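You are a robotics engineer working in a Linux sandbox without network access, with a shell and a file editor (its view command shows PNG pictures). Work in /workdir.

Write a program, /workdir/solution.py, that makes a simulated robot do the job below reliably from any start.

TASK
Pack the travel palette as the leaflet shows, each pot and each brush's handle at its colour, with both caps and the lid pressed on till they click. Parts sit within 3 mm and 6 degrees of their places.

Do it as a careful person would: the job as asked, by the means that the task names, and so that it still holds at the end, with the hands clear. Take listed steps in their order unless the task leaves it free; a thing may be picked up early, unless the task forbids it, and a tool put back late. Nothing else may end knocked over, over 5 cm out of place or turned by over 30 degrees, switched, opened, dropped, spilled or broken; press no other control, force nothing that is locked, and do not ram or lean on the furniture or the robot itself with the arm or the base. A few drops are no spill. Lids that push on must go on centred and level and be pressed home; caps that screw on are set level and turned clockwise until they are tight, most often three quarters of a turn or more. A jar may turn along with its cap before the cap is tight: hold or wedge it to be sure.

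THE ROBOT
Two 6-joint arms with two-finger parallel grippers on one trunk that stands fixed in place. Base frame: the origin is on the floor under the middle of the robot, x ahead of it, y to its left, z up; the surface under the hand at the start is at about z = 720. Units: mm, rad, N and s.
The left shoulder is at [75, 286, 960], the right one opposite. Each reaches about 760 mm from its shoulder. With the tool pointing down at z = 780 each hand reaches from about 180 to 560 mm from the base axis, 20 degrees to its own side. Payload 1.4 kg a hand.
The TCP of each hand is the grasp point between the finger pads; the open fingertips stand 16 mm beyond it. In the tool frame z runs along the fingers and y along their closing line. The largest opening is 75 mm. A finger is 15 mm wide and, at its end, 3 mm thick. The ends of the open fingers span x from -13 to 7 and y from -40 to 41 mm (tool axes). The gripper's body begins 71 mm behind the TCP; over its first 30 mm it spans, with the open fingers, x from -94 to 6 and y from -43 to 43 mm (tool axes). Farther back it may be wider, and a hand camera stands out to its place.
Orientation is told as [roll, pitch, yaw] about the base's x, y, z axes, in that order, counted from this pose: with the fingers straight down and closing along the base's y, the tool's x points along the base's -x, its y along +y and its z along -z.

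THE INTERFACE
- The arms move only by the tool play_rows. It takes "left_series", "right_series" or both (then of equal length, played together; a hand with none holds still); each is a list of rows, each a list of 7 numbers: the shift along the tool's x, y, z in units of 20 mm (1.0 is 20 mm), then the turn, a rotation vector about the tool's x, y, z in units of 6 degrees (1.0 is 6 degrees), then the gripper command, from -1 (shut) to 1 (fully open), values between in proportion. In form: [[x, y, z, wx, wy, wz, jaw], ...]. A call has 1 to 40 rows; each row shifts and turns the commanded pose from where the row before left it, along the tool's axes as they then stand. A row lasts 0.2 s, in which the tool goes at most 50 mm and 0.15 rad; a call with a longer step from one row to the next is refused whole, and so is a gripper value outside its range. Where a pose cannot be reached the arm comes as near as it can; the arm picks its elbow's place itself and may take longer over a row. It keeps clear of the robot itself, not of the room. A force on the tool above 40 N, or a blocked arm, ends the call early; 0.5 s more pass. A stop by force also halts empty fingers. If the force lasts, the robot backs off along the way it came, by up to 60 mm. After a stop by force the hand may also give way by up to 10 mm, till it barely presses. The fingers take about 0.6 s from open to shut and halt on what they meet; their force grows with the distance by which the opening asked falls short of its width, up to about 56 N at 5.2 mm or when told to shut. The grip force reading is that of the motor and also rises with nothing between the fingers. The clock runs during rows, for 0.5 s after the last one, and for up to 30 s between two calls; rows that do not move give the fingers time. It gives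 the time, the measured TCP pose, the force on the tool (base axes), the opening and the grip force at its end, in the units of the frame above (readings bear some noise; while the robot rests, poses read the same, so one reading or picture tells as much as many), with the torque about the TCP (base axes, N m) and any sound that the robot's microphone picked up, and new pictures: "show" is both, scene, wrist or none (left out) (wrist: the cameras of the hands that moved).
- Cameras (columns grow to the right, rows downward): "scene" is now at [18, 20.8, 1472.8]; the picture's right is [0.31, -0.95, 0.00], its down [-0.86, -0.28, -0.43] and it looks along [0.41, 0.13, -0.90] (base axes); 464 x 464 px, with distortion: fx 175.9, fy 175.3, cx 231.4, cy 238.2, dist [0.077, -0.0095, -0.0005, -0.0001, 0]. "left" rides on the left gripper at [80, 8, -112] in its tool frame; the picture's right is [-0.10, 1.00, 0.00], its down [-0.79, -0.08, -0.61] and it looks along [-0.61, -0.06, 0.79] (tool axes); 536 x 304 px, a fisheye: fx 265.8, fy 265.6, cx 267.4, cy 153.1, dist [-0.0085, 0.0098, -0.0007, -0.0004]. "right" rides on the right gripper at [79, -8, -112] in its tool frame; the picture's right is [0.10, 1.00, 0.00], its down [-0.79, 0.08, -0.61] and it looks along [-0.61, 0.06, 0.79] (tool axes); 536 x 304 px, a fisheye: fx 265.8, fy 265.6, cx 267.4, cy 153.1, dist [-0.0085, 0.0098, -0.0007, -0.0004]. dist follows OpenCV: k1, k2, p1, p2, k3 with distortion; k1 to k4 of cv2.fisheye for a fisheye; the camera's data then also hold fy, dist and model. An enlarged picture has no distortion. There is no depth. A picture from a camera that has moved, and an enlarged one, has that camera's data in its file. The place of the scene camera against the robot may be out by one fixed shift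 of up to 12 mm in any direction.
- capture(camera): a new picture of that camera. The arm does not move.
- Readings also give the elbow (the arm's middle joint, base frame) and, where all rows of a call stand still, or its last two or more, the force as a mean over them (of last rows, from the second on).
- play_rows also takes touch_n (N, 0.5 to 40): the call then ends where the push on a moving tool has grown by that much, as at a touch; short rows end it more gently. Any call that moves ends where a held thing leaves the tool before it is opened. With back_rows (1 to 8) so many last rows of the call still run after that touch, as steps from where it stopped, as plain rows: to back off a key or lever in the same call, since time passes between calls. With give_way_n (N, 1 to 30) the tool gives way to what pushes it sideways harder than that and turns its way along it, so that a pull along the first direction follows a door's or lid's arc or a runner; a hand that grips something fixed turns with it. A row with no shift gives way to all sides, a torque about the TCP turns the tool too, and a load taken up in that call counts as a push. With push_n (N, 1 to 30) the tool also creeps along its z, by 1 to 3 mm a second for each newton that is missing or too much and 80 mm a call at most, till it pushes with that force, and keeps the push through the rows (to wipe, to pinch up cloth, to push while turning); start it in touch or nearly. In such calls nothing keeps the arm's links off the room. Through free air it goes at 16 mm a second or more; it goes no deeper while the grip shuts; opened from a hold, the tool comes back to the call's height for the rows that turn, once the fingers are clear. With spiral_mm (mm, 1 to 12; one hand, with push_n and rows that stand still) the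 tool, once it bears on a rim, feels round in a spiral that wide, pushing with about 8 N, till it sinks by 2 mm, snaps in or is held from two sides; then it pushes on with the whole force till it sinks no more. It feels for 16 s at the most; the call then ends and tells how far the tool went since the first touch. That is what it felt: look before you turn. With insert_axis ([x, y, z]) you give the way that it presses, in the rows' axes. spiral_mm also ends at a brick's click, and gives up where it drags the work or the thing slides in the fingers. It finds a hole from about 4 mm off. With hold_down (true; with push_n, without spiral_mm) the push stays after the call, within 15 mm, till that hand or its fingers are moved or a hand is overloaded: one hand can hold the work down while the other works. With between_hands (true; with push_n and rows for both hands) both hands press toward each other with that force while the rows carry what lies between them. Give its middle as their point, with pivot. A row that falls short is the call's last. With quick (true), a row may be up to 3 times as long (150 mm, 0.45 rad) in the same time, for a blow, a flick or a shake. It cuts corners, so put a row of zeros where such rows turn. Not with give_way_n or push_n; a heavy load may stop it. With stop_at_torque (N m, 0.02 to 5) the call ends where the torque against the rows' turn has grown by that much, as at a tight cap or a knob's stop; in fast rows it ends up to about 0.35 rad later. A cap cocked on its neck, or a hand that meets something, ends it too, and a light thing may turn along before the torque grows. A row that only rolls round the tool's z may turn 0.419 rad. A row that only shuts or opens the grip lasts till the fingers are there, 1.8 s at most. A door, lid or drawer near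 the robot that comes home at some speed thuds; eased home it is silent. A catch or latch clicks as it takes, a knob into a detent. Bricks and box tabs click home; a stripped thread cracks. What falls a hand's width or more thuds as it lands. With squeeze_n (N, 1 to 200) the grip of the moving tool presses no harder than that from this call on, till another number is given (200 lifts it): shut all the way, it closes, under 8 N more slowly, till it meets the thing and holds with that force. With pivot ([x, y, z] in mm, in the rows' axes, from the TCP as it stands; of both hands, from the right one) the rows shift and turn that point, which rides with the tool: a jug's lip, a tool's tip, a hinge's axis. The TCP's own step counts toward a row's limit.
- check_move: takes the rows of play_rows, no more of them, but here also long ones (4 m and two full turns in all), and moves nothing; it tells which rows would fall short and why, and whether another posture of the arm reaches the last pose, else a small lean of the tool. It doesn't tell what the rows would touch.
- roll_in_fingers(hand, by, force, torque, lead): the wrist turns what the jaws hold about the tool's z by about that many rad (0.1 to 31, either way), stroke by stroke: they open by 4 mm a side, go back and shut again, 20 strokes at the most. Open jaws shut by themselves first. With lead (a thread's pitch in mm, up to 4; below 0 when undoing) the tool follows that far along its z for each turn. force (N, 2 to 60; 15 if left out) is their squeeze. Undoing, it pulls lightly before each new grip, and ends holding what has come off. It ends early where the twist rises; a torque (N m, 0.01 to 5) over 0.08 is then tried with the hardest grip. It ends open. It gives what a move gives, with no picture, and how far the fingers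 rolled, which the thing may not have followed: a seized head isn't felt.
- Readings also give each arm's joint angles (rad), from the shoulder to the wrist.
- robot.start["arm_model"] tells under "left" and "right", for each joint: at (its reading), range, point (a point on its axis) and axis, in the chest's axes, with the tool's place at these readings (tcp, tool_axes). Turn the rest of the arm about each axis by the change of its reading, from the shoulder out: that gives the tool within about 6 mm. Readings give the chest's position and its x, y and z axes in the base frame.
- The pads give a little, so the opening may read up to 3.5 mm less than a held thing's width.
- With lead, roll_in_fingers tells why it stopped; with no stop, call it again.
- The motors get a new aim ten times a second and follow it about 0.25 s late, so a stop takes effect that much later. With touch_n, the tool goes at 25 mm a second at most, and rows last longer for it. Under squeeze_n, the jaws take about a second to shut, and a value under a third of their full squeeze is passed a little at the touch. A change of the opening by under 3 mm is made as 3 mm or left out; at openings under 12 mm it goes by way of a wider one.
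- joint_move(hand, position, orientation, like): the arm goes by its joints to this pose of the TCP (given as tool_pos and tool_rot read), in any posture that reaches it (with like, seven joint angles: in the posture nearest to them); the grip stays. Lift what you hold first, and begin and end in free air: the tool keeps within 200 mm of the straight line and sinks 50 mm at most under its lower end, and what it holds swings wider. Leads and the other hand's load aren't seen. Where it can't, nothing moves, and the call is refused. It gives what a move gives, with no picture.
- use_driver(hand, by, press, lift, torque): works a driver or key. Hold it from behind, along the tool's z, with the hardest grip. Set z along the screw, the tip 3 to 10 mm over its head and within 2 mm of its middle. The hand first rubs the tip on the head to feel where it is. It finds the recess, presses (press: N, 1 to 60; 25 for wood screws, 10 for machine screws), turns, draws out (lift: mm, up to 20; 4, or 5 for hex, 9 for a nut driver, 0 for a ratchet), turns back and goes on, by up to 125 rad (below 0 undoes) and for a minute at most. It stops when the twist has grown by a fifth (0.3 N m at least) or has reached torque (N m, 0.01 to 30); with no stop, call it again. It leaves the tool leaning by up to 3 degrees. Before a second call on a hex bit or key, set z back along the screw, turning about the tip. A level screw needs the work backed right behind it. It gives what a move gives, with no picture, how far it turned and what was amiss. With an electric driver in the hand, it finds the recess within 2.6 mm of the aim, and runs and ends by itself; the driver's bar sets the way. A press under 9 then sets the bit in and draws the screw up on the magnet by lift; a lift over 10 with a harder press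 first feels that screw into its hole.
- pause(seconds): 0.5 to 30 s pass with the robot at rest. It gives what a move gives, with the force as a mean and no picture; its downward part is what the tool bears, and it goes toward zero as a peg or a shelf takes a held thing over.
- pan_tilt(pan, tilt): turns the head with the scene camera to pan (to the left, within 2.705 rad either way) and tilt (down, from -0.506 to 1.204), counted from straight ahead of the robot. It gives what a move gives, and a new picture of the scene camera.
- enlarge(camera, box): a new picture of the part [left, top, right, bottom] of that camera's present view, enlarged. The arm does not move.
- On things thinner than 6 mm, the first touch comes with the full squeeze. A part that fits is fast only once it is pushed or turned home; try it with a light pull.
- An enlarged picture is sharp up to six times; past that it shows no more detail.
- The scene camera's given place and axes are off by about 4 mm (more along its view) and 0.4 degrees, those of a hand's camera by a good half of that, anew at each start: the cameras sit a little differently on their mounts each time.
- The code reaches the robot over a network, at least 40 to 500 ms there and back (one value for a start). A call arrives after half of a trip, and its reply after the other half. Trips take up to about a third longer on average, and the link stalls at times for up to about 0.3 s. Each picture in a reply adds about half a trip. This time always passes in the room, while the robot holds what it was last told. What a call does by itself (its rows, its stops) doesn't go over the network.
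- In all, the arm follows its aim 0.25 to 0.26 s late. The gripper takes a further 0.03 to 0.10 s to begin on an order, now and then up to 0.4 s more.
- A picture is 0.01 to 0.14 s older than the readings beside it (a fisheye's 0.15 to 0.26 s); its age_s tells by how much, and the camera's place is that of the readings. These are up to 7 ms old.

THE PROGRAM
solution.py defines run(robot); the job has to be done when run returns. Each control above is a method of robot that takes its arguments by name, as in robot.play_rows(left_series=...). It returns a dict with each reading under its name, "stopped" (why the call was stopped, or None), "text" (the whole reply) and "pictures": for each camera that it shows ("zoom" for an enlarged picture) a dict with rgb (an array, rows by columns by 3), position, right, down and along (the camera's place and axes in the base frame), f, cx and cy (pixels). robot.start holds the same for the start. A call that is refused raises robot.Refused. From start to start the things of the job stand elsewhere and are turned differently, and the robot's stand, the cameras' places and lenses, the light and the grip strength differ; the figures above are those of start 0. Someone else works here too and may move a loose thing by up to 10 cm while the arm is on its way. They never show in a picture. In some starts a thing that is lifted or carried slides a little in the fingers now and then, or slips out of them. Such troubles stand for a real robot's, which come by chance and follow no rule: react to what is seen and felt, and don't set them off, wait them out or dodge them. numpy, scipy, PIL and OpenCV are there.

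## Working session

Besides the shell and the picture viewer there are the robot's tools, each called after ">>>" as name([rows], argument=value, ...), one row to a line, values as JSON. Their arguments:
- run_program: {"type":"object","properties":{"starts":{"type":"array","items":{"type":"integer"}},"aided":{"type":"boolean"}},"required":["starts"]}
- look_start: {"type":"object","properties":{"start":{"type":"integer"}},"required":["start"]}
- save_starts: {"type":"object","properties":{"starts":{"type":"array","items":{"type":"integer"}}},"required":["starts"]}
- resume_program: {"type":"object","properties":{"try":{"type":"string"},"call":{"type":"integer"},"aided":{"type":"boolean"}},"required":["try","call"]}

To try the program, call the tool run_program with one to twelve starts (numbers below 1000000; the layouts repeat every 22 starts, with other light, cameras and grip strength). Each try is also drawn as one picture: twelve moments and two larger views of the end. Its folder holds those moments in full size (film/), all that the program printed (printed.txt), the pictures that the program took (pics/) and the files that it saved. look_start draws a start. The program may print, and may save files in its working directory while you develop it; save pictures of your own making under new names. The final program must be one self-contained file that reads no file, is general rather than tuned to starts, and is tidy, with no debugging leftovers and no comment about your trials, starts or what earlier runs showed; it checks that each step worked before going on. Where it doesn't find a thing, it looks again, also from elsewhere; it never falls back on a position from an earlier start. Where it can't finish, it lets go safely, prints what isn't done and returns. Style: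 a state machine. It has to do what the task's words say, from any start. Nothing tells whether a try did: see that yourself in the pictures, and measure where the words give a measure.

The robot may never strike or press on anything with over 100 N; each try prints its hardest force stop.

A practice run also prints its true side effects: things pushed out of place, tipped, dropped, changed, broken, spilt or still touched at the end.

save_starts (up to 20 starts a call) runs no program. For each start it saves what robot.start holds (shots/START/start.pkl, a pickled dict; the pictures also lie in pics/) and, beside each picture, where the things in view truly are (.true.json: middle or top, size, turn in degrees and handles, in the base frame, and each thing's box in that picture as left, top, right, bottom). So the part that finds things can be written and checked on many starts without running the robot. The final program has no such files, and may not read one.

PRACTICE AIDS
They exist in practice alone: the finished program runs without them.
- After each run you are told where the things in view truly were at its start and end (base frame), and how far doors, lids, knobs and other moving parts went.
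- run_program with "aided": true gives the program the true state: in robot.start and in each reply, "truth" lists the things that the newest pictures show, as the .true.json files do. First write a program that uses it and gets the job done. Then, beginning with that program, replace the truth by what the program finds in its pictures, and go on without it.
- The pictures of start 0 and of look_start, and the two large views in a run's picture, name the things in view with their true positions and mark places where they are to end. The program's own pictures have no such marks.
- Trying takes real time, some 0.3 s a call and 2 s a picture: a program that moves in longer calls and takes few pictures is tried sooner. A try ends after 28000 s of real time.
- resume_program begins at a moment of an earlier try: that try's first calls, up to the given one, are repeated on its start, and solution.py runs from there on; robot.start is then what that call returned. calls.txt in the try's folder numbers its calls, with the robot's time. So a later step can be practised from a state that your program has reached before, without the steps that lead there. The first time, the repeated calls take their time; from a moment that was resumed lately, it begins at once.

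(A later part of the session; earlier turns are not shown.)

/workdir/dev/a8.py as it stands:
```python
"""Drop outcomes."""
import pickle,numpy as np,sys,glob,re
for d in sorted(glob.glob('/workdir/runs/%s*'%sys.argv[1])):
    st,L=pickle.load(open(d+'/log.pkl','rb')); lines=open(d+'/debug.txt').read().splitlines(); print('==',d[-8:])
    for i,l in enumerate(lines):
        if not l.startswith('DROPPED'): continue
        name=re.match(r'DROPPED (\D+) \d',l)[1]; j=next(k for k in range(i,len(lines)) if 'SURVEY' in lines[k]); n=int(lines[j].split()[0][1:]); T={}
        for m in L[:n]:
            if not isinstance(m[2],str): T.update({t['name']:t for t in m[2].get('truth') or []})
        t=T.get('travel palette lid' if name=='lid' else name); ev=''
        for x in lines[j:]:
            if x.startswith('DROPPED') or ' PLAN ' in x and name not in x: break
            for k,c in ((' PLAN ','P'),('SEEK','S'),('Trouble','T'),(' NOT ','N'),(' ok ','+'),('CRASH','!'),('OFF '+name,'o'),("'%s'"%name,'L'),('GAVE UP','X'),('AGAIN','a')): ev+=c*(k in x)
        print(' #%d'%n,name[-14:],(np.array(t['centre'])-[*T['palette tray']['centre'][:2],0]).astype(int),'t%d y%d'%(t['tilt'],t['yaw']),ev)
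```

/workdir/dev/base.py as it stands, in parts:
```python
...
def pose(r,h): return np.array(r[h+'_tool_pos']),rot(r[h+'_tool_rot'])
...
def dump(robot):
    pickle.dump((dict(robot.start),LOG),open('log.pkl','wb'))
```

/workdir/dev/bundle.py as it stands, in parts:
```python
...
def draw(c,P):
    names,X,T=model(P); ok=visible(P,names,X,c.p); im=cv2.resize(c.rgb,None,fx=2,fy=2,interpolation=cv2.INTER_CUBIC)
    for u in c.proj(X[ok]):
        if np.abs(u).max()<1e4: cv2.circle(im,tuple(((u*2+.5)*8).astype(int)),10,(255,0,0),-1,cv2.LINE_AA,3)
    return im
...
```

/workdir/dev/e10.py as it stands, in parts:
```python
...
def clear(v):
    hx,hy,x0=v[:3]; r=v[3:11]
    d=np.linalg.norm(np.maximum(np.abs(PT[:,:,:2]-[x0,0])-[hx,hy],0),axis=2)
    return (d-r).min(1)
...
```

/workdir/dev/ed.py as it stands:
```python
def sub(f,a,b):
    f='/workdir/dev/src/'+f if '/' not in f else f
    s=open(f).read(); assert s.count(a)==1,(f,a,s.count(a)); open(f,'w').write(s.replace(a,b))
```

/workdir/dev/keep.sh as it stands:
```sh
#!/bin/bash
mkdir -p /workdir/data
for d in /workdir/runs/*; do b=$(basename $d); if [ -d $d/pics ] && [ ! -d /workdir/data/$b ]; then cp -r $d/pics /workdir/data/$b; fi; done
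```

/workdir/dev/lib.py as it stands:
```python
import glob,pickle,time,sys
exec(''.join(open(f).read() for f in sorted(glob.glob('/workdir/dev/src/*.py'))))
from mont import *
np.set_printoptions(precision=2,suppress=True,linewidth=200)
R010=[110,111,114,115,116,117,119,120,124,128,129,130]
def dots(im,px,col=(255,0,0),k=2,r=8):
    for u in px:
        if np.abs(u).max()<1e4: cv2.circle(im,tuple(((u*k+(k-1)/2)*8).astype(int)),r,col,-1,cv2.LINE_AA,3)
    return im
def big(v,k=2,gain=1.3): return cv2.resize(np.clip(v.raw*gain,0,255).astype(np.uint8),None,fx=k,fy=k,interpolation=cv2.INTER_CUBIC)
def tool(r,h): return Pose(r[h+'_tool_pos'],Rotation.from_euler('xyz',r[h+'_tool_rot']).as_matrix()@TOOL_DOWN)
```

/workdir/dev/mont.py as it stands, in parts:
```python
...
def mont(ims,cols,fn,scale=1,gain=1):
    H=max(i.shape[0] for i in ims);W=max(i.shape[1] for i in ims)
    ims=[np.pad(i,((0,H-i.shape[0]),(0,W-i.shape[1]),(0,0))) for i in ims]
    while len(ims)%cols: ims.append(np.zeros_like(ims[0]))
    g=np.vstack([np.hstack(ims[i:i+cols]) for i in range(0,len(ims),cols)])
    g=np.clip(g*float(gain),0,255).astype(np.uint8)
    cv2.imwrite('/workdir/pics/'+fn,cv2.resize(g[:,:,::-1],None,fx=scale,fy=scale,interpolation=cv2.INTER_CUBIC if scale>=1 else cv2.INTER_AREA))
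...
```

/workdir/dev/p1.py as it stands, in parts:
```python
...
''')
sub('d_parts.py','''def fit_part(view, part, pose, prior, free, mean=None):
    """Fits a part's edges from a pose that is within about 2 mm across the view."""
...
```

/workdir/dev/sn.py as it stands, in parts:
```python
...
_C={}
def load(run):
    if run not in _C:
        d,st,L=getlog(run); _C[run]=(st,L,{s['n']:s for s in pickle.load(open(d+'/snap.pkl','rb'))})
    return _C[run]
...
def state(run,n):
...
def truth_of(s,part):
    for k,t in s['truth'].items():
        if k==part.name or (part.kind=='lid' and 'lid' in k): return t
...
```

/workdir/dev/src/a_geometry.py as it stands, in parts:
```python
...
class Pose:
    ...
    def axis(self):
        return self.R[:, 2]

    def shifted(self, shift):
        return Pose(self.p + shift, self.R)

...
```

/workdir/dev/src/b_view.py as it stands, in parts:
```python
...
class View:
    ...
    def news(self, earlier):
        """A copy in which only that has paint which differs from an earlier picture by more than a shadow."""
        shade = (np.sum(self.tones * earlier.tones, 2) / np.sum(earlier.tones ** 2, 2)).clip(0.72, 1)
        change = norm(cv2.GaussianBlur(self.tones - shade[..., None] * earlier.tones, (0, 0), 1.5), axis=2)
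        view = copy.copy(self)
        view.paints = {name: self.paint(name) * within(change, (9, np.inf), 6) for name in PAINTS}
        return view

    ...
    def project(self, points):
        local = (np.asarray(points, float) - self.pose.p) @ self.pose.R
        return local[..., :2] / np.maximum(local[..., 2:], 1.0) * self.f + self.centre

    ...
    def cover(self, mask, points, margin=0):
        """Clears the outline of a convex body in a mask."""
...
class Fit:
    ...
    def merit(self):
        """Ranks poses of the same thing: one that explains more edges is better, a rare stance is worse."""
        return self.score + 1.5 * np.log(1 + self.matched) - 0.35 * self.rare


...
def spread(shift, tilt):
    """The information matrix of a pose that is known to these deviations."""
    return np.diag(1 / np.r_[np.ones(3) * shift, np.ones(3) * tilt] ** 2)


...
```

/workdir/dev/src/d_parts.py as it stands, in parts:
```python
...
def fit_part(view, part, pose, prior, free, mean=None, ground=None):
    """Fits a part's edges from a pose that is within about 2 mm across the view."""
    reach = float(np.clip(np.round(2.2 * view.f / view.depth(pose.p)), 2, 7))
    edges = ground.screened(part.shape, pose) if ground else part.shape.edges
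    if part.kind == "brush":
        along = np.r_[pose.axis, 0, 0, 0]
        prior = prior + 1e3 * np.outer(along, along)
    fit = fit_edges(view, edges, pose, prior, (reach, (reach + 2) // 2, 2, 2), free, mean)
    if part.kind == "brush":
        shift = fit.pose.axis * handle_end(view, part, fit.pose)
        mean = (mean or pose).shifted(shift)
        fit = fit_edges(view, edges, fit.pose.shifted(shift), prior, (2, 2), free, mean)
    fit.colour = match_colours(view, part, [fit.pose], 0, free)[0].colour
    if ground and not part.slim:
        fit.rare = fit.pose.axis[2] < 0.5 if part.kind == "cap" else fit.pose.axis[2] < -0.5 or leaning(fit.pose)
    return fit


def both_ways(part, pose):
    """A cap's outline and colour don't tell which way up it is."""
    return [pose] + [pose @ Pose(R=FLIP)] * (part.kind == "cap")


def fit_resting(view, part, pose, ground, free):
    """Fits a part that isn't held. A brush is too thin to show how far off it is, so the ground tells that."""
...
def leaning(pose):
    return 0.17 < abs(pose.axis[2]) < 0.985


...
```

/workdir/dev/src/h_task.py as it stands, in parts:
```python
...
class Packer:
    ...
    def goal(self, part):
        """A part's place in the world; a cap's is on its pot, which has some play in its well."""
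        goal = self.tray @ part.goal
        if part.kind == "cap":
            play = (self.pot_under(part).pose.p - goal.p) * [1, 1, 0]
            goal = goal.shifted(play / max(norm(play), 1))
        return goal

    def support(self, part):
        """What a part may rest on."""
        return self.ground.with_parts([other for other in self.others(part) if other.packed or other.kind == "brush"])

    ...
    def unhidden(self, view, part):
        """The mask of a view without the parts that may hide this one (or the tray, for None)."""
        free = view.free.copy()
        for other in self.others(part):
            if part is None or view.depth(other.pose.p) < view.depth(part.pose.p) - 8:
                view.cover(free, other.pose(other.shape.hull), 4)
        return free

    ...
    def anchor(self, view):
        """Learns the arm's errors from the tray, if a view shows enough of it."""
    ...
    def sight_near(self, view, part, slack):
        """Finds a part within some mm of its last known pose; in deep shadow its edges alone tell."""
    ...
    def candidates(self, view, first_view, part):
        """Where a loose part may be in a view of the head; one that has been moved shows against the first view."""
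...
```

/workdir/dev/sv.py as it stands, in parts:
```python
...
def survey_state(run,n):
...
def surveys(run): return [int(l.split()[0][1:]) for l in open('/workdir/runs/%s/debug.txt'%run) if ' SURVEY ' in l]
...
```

>>> run_program(starts=[683,684,685,689,693,695,699,700], aided=true)

```text
start 683: the program ran to its end; ended at 1249 s after 427 calls; force stops 0; side effects: none; picture: runs/026_start683/film.png
truly, at the start (base frame, mm): cobalt blue pot middle [350.0, -265.0, 745.0], turned -90.0 degrees; lamp black pot middle [545.0, -332.0, 747.0], turned -90.0 degrees; sap green pot middle [415.0, -332.0, 747.0], turned -90.0 degrees; cadmium red pot middle [480.0, -265.0, 747.0], turned -90.0 degrees; titanium white pot middle [350.0, -332.0, 745.0], turned -90.0 degrees; burnt sienna pot middle [415.0, -265.0, 747.0], turned -90.0 degrees; raw sienna pot middle [569.0, -278.0, 747.0], turned -172.0 degrees; lemon yellow pot middle [480.0, -332.0, 747.0], turned -90.0 degrees; short flat brush middle [408.0, -166.0, 749.0], turned -90.0 degrees; fan blender brush middle [407.0, -119.0, 749.0], turned -90.0 degrees; sable brush middle [408.0, -211.0, 749.0], turned -90.0 degrees; blue pot cap middle [285.0, -265.0, 735.0], turned -90.0 degrees; white pot cap middle [241.0, -346.0, 732.0], turned -152.0 degrees; travel palette lid middle [389.0, 436.0, 752.0], turned -4.0 degrees; palette tray middle [415.0, 80.0, 742.0], turned -90.0 degrees; palette board middle [415.0, 80.0, 735.0], turned -90.0 degrees
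truly, at the end (base frame, mm): cobalt blue pot middle [490.0, 202.0, 749.0], turned -6.0 degrees; lamp black pot middle [489.0, 150.0, 751.0], turned 66.0 degrees; sap green pot middle [491.0, 95.0, 751.0], turned -54.0 degrees; cadmium red pot middle [491.0, 41.0, 751.0], turned -54.0 degrees; titanium white pot middle [830.0, -79.0, 737.0], turned 14.0 degrees; burnt sienna pot middle [341.0, 150.0, 751.0], turned -54.0 degrees; raw sienna pot middle [340.0, 95.0, 751.0], turned -137.0 degrees; lemon yellow pot middle [340.0, 40.0, 751.0], turned -42.0 degrees; short flat brush middle [412.0, -154.0, 751.0], turned -113.0 degrees; fan blender brush middle [408.0, -120.0, 749.0], turned -90.0 degrees; sable brush middle [408.0, -211.0, 749.0], turned -90.0 degrees; blue pot cap middle [285.0, -265.0, 735.0], turned -90.0 degrees; white pot cap middle [241.0, -346.0, 732.0], turned -152.0 degrees; travel palette lid middle [389.0, 436.0, 752.0], turned -4.0 degrees; folded blue t-shirt middle [434.0, -564.0, 749.0], turned -89.0 degrees
Trouble in approach: the titanium white pot isn't where it was
Trouble in approach: the titanium white pot isn't where it was
Trouble in approach: the titanium white pot isn't where it was
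Trouble in approach: the titanium white pot isn't where it was
Not done: titanium white pot, white pot cap, blue pot cap, short flat brush, fan blender brush, sable brush, l
END calls 427 time 1249 cpu 673 packed 7

start 684: the program ran to its end; ended at 1112 s after 656 calls; force stops 0; side effects: none; picture: runs/026_start684/film.png
truly, at the start (base frame, mm): cobalt blue pot middle [350.0, -215.0, 745.0], turned -90.0 degrees; lamp black pot middle [566.0, -297.0, 747.0], turned -17.0 degrees; sap green pot middle [404.0, -294.0, 747.0], turned -44.0 degrees; cadmium red pot middle [480.0, -215.0, 747.0], turned -90.0 degrees; titanium white pot middle [326.0, -294.0, 745.0], turned -57.0 degrees; burnt sienna pot middle [415.0, -215.0, 747.0], turned -90.0 degrees; raw sienna pot middle [545.0, -215.0, 747.0], turned -90.0 degrees; lemon yellow pot middle [480.0, -282.0, 747.0], turned -90.0 degrees; short flat brush middle [408.0, -116.0, 749.0], turned -90.0 degrees; fan blender brush middle [407.0, -69.0, 749.0], turned -90.0 degrees; sable brush middle [408.0, -161.0, 749.0], turned -90.0 degrees; blue pot cap middle [294.0, -222.0, 735.0], turned 16.0 degrees; white pot cap middle [245.0, -293.0, 733.0], turned 123.0 degrees; travel palette lid middle [415.0, 445.0, 753.0], turned 0.0 degrees; folded blue t-shirt middle [434.0, -514.0, 749.0], turned -89.0 degrees; folded blue t-shirt middle [451.0, -509.0, 729.0], turned -91.0 degrees
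truly, at the end (base frame, mm): cobalt blue pot middle [490.0, 252.0, 749.0], turned -65.0 degrees; lamp black pot middle [491.0, 199.0, 751.0], turned -6.0 degrees; sap green pot middle [490.0, 143.0, 751.0], turned 63.0 degrees; cadmium red pot middle [491.0, 91.0, 751.0], turned -80.0 degrees; titanium white pot middle [341.0, 253.0, 749.0], turned 40.0 degrees; burnt sienna pot middle [339.0, 198.0, 751.0], turned -42.0 degrees; raw sienna pot middle [341.0, 145.0, 751.0], turned -65.0 degrees; lemon yellow pot middle [341.0, 90.0, 751.0], turned -42.0 degrees; short flat brush middle [413.0, 44.0, 748.0], turned -90.0 degrees; fan blender brush middle [415.0, 19.0, 748.0], turned 90.0 degrees; sable brush middle [419.0, -38.0, 734.0], turned -89.0 degrees; blue pot cap middle [490.0, 252.0, 764.0], turned 125.0 degrees; white pot cap middle [341.0, 253.0, 764.0], turned -111.0 degrees; travel palette lid middle [415.0, 445.0, 753.0], turned 0.0 degrees; folded blue t-shirt middle [434.0, -514.0, 749.0], turned -89.0 degrees
Not done: sable brush, lid
END calls 656 time 1112 cpu 175 packed 12

start 685: the program ran to its end; ended at 1157 s after 754 calls; force stops 0; side effects: none; picture: runs/026_start685/film.png
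truly, at the start (base frame, mm): cobalt blue pot middle [400.0, -215.0, 745.0], turned -90.0 degrees; lamp black pot middle [595.0, -282.0, 747.0], turned -90.0 degrees; sap green pot middle [465.0, -282.0, 747.0], turned -90.0 degrees; cadmium red pot middle [530.0, -215.0, 747.0], turned -90.0 degrees; titanium white pot middle [388.0, -299.0, 745.0], turned 87.0 degrees; burnt sienna pot middle [465.0, -215.0, 747.0], turned -90.0 degrees; raw sienna pot middle [596.0, -194.0, 747.0], turned -86.0 degrees; lemon yellow pot middle [530.0, -282.0, 747.0], turned -90.0 degrees; short flat brush middle [458.0, -116.0, 749.0], turned -90.0 degrees; fan blender brush middle [457.0, -69.0, 749.0], turned -90.0 degrees; sable brush middle [458.0, -161.0, 749.0], turned -90.0 degrees; blue pot cap middle [293.0, -216.0, 732.0], turned 19.0 degrees; white pot cap middle [335.0, -282.0, 735.0], turned -90.0 degrees; travel palette lid middle [465.0, 445.0, 753.0], turned 0.0 degrees; palette tray middle [465.0, 130.0, 742.0], turned -90.0 degrees; palette board middle [465.0, 130.0, 735.0], turned -90.0 degrees
truly, at the end (base frame, mm): cobalt blue pot middle [541.0, 253.0, 749.0], turned -114.0 degrees; lamp black pot middle [540.0, 198.0, 751.0], turned -67.0 degrees; sap green pot middle [539.0, 144.0, 751.0], turned -78.0 degrees; cadmium red pot middle [540.0, 90.0, 751.0], turned -102.0 degrees; titanium white pot middle [390.0, 252.0, 749.0], turned 63.0 degrees; burnt sienna pot middle [390.0, 199.0, 751.0], turned -79.0 degrees; raw sienna pot middle [391.0, 145.0, 751.0], turned -53.0 degrees; lemon yellow pot middle [391.0, 91.0, 751.0], turned -33.0 degrees; short flat brush middle [465.0, 44.0, 748.0], turned -90.0 degrees; fan blender brush middle [466.0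, 18.0, 748.0], turned -90.0 degrees; sable brush middle [473.0, -35.0, 734.0], turned 88.0 degrees; blue pot cap middle [541.0, 253.0, 764.0], turned 161.0 degrees; white pot cap middle [390.0, 252.0, 764.0], turned -114.0 degrees; travel palette lid middle [465.0, 445.0, 753.0], turned 0.0 degrees
Not done: sable brush, lid
END calls 754 time 1157 cpu 176 packed 12

start 689: the program ran to its end; ended at 998 s after 621 calls; force stops 0; side effects: none; picture: runs/026_start689/film.png
truly, at the start (base frame, mm): cobalt blue pot middle [350.0, -65.0, 745.0], turned -90.0 degrees; lamp black pot middle [545.0, -132.0, 747.0], turned -90.0 degrees; sap green pot middle [415.0, -132.0, 747.0], turned -90.0 degrees; cadmium red pot middle [480.0, -65.0, 747.0], turned -90.0 degrees; titanium white pot middle [350.0, -132.0, 745.0], turned -90.0 degrees; burnt sienna pot middle [415.0, -65.0, 747.0], turned -90.0 degrees; raw sienna pot middle [560.0, -46.0, 747.0], turned -37.0 degrees; lemon yellow pot middle [480.0, -132.0, 747.0], turned -90.0 degrees; short flat brush middle [408.0, 34.0, 749.0], turned -90.0 degrees; fan blender brush middle [407.0, 81.0, 749.0], turned -90.0 degrees; sable brush middle [408.0, -11.0, 749.0], turned -90.0 degrees; blue pot cap middle [267.0, -30.0, 735.0], turned -136.0 degrees; white pot cap middle [263.0, -160.0, 733.0], turned -88.0 degrees; travel palette lid middle [415.0, 595.0, 753.0], turned 0.0 degrees; palette tray middle [415.0, 280.0, 742.0], turned -90.0 degrees; palette board middle [415.0, 280.0, 735.0], turned -90.0 degrees
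truly, at the end (base frame, mm): cobalt blue pot middle [488.0, 405.0, 749.0], turned -77.0 degrees; lamp black pot middle [489.0, 350.0, 751.0], turned 101.0 degrees; sap green pot middle [491.0, 297.0, 751.0], turned -41.0 degrees; cadmium red pot middle [491.0, 244.0, 751.0], turned -6.0 degrees; titanium white pot middle [339.0, 405.0, 749.0], turned 30.0 degrees; burnt sienna pot middle [340.0, 350.0, 751.0], turned -41.0 degrees; raw sienna pot middle [340.0, 295.0, 751.0], turned 83.0 degrees; lemon yellow pot middle [342.0, 242.0, 751.0], turned -19.0 degrees; short flat brush middle [416.0, 196.0, 748.0], turned -90.0 degrees; fan blender brush middle [415.0, 170.0, 748.0], turned 91.0 degrees; sable brush middle [415.0, 145.0, 748.0], turned 90.0 degrees; blue pot cap middle [488.0, 405.0, 764.0], turned -64.0 degrees; white pot cap middle [339.0, 405.0, 764.0], turned -30.0 degrees; travel palette lid middle [415.0, 282.0, 771.0], turned -90.0 degrees
Trouble in carry: the part slipped out of the left hand
END calls 621 time 998 cpu 131 packed 14

start 693: the program ran to its end; ended at 991 s after 554 calls; force stops 0; side effects: none; picture: runs/026_start693/film.png
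truly, at the start (base frame, mm): cobalt blue pot middle [300.0, -115.0, 745.0], turned -90.0 degrees; lamp black pot middle [495.0, -182.0, 747.0], turned -90.0 degrees; sap green pot middle [348.0, -207.0, 747.0], turned 0.0 degrees; cadmium red pot middle [430.0, -115.0, 747.0], turned -90.0 degrees; titanium white pot middle [300.0, -182.0, 745.0], turned -90.0 degrees; burnt sienna pot middle [365.0, -115.0, 747.0], turned -90.0 degrees; raw sienna pot middle [518.0, -85.0, 747.0], turned 166.0 degrees; lemon yellow pot middle [401.0, -182.0, 747.0], turned -165.0 degrees; short flat brush middle [358.0, -16.0, 749.0], turned -90.0 degrees; fan blender brush middle [357.0, 31.0, 749.0], turned -90.0 degrees; sable brush middle [358.0, -61.0, 749.0], turned -90.0 degrees; blue pot cap middle [194.0, -121.0, 733.0], turned -93.0 degrees; white pot cap middle [235.0, -182.0, 735.0], turned -90.0 degrees; travel palette lid middle [365.0, 545.0, 753.0], turned 0.0 degrees; palette tray middle [365.0, 230.0, 742.0], turned -90.0 degrees; palette board middle [365.0, 230.0, 735.0], turned -90.0 degrees
truly, at the end (base frame, mm): cobalt blue pot middle [440.0, 352.0, 749.0], turned -29.0 degrees; lamp black pot middle [440.0, 299.0, 751.0], turned -138.0 degrees; sap green pot middle [440.0, 245.0, 751.0], turned 60.0 degrees; cadmium red pot middle [439.0, 191.0, 751.0], turned 146.0 degrees; titanium white pot middle [291.0, 353.0, 749.0], turned 30.0 degrees; burnt sienna pot middle [290.0, 298.0, 751.0], turned -102.0 degrees; raw sienna pot middle [291.0, 245.0, 751.0], turned -158.0 degrees; lemon yellow pot middle [290.0, 192.0, 751.0], turned -133.0 degrees; short flat brush middle [363.0, 145.0, 748.0], turned -90.0 degrees; fan blender brush middle [357.0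, 31.0, 749.0], turned -90.0 degrees; sable brush middle [363.0, -56.0, 751.0], turned -94.0 degrees; blue pot cap middle [440.0, 352.0, 764.0], turned -17.0 degrees; white pot cap middle [291.0, 353.0, 764.0], turned 17.0 degrees; travel palette lid middle [365.0, 545.0, 753.0], turned 0.0 degrees; folded blue t-shirt middle [384.0, -414.0, 749.0], turned -89.0 degrees
Not done: short flat brush, fan blender brush, sable brush, lid
END calls 554 time 990 cpu 188 packed 10

start 695: the program ran to its end; ended at 936 s after 524 calls; force stops 0; side effects: none; picture: runs/026_start695/film.png
truly, at the start (base frame, mm): cobalt blue pot middle [350.0, -265.0, 745.0], turned -90.0 degrees; lamp black pot middle [534.0, -335.0, 747.0], turned 95.0 degrees; sap green pot middle [415.0, -332.0, 747.0], turned -90.0 degrees; cadmium red pot middle [480.0, -265.0, 747.0], turned -90.0 degrees; titanium white pot middle [350.0, -332.0, 745.0], turned -90.0 degrees; burnt sienna pot middle [415.0, -265.0, 747.0], turned -90.0 degrees; raw sienna pot middle [543.0, -252.0, 747.0], turned -91.0 degrees; lemon yellow pot middle [480.0, -332.0, 747.0], turned -90.0 degrees; short flat brush middle [408.0, -166.0, 749.0], turned -90.0 degrees; fan blender brush middle [407.0, -119.0, 749.0], turned -90.0 degrees; sable brush middle [408.0, -211.0, 749.0], turned -90.0 degrees; blue pot cap middle [285.0, -265.0, 735.0], turned -90.0 degrees; white pot cap middle [285.0, -332.0, 735.0], turned -90.0 degrees; travel palette lid middle [415.0, 395.0, 753.0], turned 0.0 degrees; palette tray middle [415.0, 80.0, 742.0], turned -90.0 degrees; palette board middle [415.0, 80.0, 735.0], turned -90.0 degrees
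truly, at the end (base frame, mm): cobalt blue pot middle [490.0, 203.0, 749.0], turned -18.0 degrees; lamp black pot middle [490.0, 148.0, 751.0], turned -178.0 degrees; sap green pot middle [491.0, 95.0, 751.0], turned -54.0 degrees; cadmium red pot middle [490.0, 41.0, 751.0], turned -54.0 degrees; titanium white pot middle [340.0, 204.0, 749.0], turned -30.0 degrees; burnt sienna pot middle [341.0, 149.0, 751.0], turned -66.0 degrees; raw sienna pot middle [339.0, 95.0, 751.0], turned -66.0 degrees; lemon yellow pot middle [339.0, 41.0, 751.0], turned -42.0 degrees; short flat brush middle [422.0, -86.0, 734.0], turned 92.0 degrees; fan blender brush middle [408.0, -120.0, 749.0], turned 91.0 degrees; sable brush middle [408.0, -211.0, 749.0], turned -90.0 degrees; blue pot cap middle [490.0, 203.0, 764.0], turned 31.0 degrees; white pot cap middle [340.0, 204.0, 764.0], turned 43.0 degrees; travel palette lid middle [415.0, 395.0, 753.0], turned 0.0 degrees
Not done: short flat brush, fan blender brush, sable brush, lid
END calls 524 time 936 cpu 112 packed 10

start 699: the program ran to its end; ended at 1142 s after 547 calls; force stops 0; side effects: none; picture: runs/026_start699/film.png
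truly, at the start (base frame, mm): cobalt blue pot middle [350.0, -115.0, 745.0], turned -90.0 degrees; lamp black pot middle [545.0, -182.0, 747.0], turned -90.0 degrees; sap green pot middle [415.0, -182.0, 747.0], turned -90.0 degrees; cadmium red pot middle [480.0, -115.0, 747.0], turned -90.0 degrees; titanium white pot middle [350.0, -182.0, 745.0], turned -90.0 degrees; burnt sienna pot middle [415.0, -115.0, 747.0], turned -90.0 degrees; raw sienna pot middle [579.0, -124.0, 747.0], turned -152.0 degrees; lemon yellow pot middle [480.0, -182.0, 747.0], turned -90.0 degrees; short flat brush middle [408.0, -16.0, 749.0], turned -90.0 degrees; fan blender brush middle [407.0, 31.0, 749.0], turned -90.0 degrees; sable brush middle [408.0, -61.0, 749.0], turned -90.0 degrees; blue pot cap middle [285.0, -115.0, 735.0], turned -90.0 degrees; white pot cap middle [241.0, -168.0, 732.0], turned 102.0 degrees; travel palette lid middle [415.0, 545.0, 753.0], turned 0.0 degrees; palette tray middle [415.0, 230.0, 742.0], turned -90.0 degrees; palette board middle [415.0, 230.0, 735.0], turned -90.0 degrees
truly, at the end (base frame, mm): cobalt blue pot middle [491.0, 352.0, 749.0], turned -78.0 degrees; lamp black pot middle [491.0, 298.0, 751.0], turned -66.0 degrees; sap green pot middle [491.0, 244.0, 751.0], turned -3.0 degrees; cadmium red pot middle [491.0, 190.0, 751.0], turned 31.0 degrees; titanium white pot middle [341.0, 353.0, 749.0], turned -67.0 degrees; burnt sienna pot middle [341.0, 299.0, 751.0], turned -41.0 degrees; raw sienna pot middle [339.0, 245.0, 751.0], turned -25.0 degrees; lemon yellow pot middle [341.0, 191.0, 751.0], turned -42.0 degrees; short flat brush middle [408.0, -15.0, 749.0], turned -91.0 degrees; fan blender brush middle [407.0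, 31.0, 749.0], turned -90.0 degrees; sable brush middle [416.0, 92.0, 748.0], turned -90.0 degrees; blue pot cap middle [405.0, -35.0, 735.0], turned -48.0 degrees; white pot cap middle [341.0, 353.0, 764.0], turned 104.0 degrees; travel palette lid middle [415.0, 545.0, 753.0], turned 0.0 degrees
Trouble in grasp: the left arm was held up: left hand out of reach, approached as far as the arm can: row 1 (r
Not done: blue pot cap, short flat brush, fan blender brush, lid
END calls 547 time 1142 cpu 333 packed 10

start 700: the program ran to its end; ended at 1310 s after 774 calls; force stops 0; side effects: none; picture: runs/026_start700/film.png
truly, at the start (base frame, mm): cobalt blue pot middle [350.0, -115.0, 745.0], turned -90.0 degrees; lamp black pot middle [543.0, -200.0, 747.0], turned -123.0 degrees; sap green pot middle [415.0, -182.0, 747.0], turned -90.0 degrees; cadmium red pot middle [491.0, -100.0, 747.0], turned 175.0 degrees; titanium white pot middle [350.0, -182.0, 745.0], turned -90.0 degrees; burnt sienna pot middle [415.0, -115.0, 747.0], turned -90.0 degrees; raw sienna pot middle [618.0, -50.0, 738.0], turned 142.0 degrees; lemon yellow pot middle [480.0, -182.0, 747.0], turned -90.0 degrees; short flat brush middle [408.0, -16.0, 749.0], turned -90.0 degrees; fan blender brush middle [407.0, 31.0, 749.0], turned -90.0 degrees; sable brush middle [408.0, -61.0, 749.0], turned -90.0 degrees; blue pot cap middle [272.0, -76.0, 735.0], turned -99.0 degrees; white pot cap middle [268.0, -198.0, 735.0], turned 56.0 degrees; travel palette lid middle [415.0, 545.0, 753.0], turned 0.0 degrees; folded blue t-shirt middle [434.0, -414.0, 749.0], turned -89.0 degrees; folded blue t-shirt middle [451.0, -409.0, 729.0], turned -91.0 degrees
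truly, at the end (base frame, mm): cobalt blue pot middle [489.0, 353.0, 749.0], turned -19.0 degrees; lamp black pot middle [490.0, 299.0, 751.0], turned -15.0 degrees; sap green pot middle [490.0, 244.0, 751.0], turned 18.0 degrees; cadmium red pot middle [490.0, 192.0, 751.0], turned -101.0 degrees; titanium white pot middle [340.0, 352.0, 749.0], turned -66.0 degrees; burnt sienna pot middle [340.0, 300.0, 751.0], turned -5.0 degrees; raw sienna pot middle [339.0, 246.0, 751.0], turned -148.0 degrees; lemon yellow pot middle [339.0, 190.0, 751.0], turned -42.0 degrees; short flat brush middle [414.0, 144.0, 748.0], turned -90.0 degrees; fan blender brush middle [415.0, 119.0, 748.0], turned 90.0 degrees; sable brush middle [416.0, 93.0, 748.0], turned -90.0 degrees; blue pot cap middle [489.0, 353.0, 764.0], turned 51.0 degrees; white pot cap middle [340.0, 352.0, 764.0], turned 60.0 degrees; travel palette lid middle [414.0, 231.0, 771.0], turned -90.0 degrees
END calls 774 time 1310 cpu 163 packed 14
```

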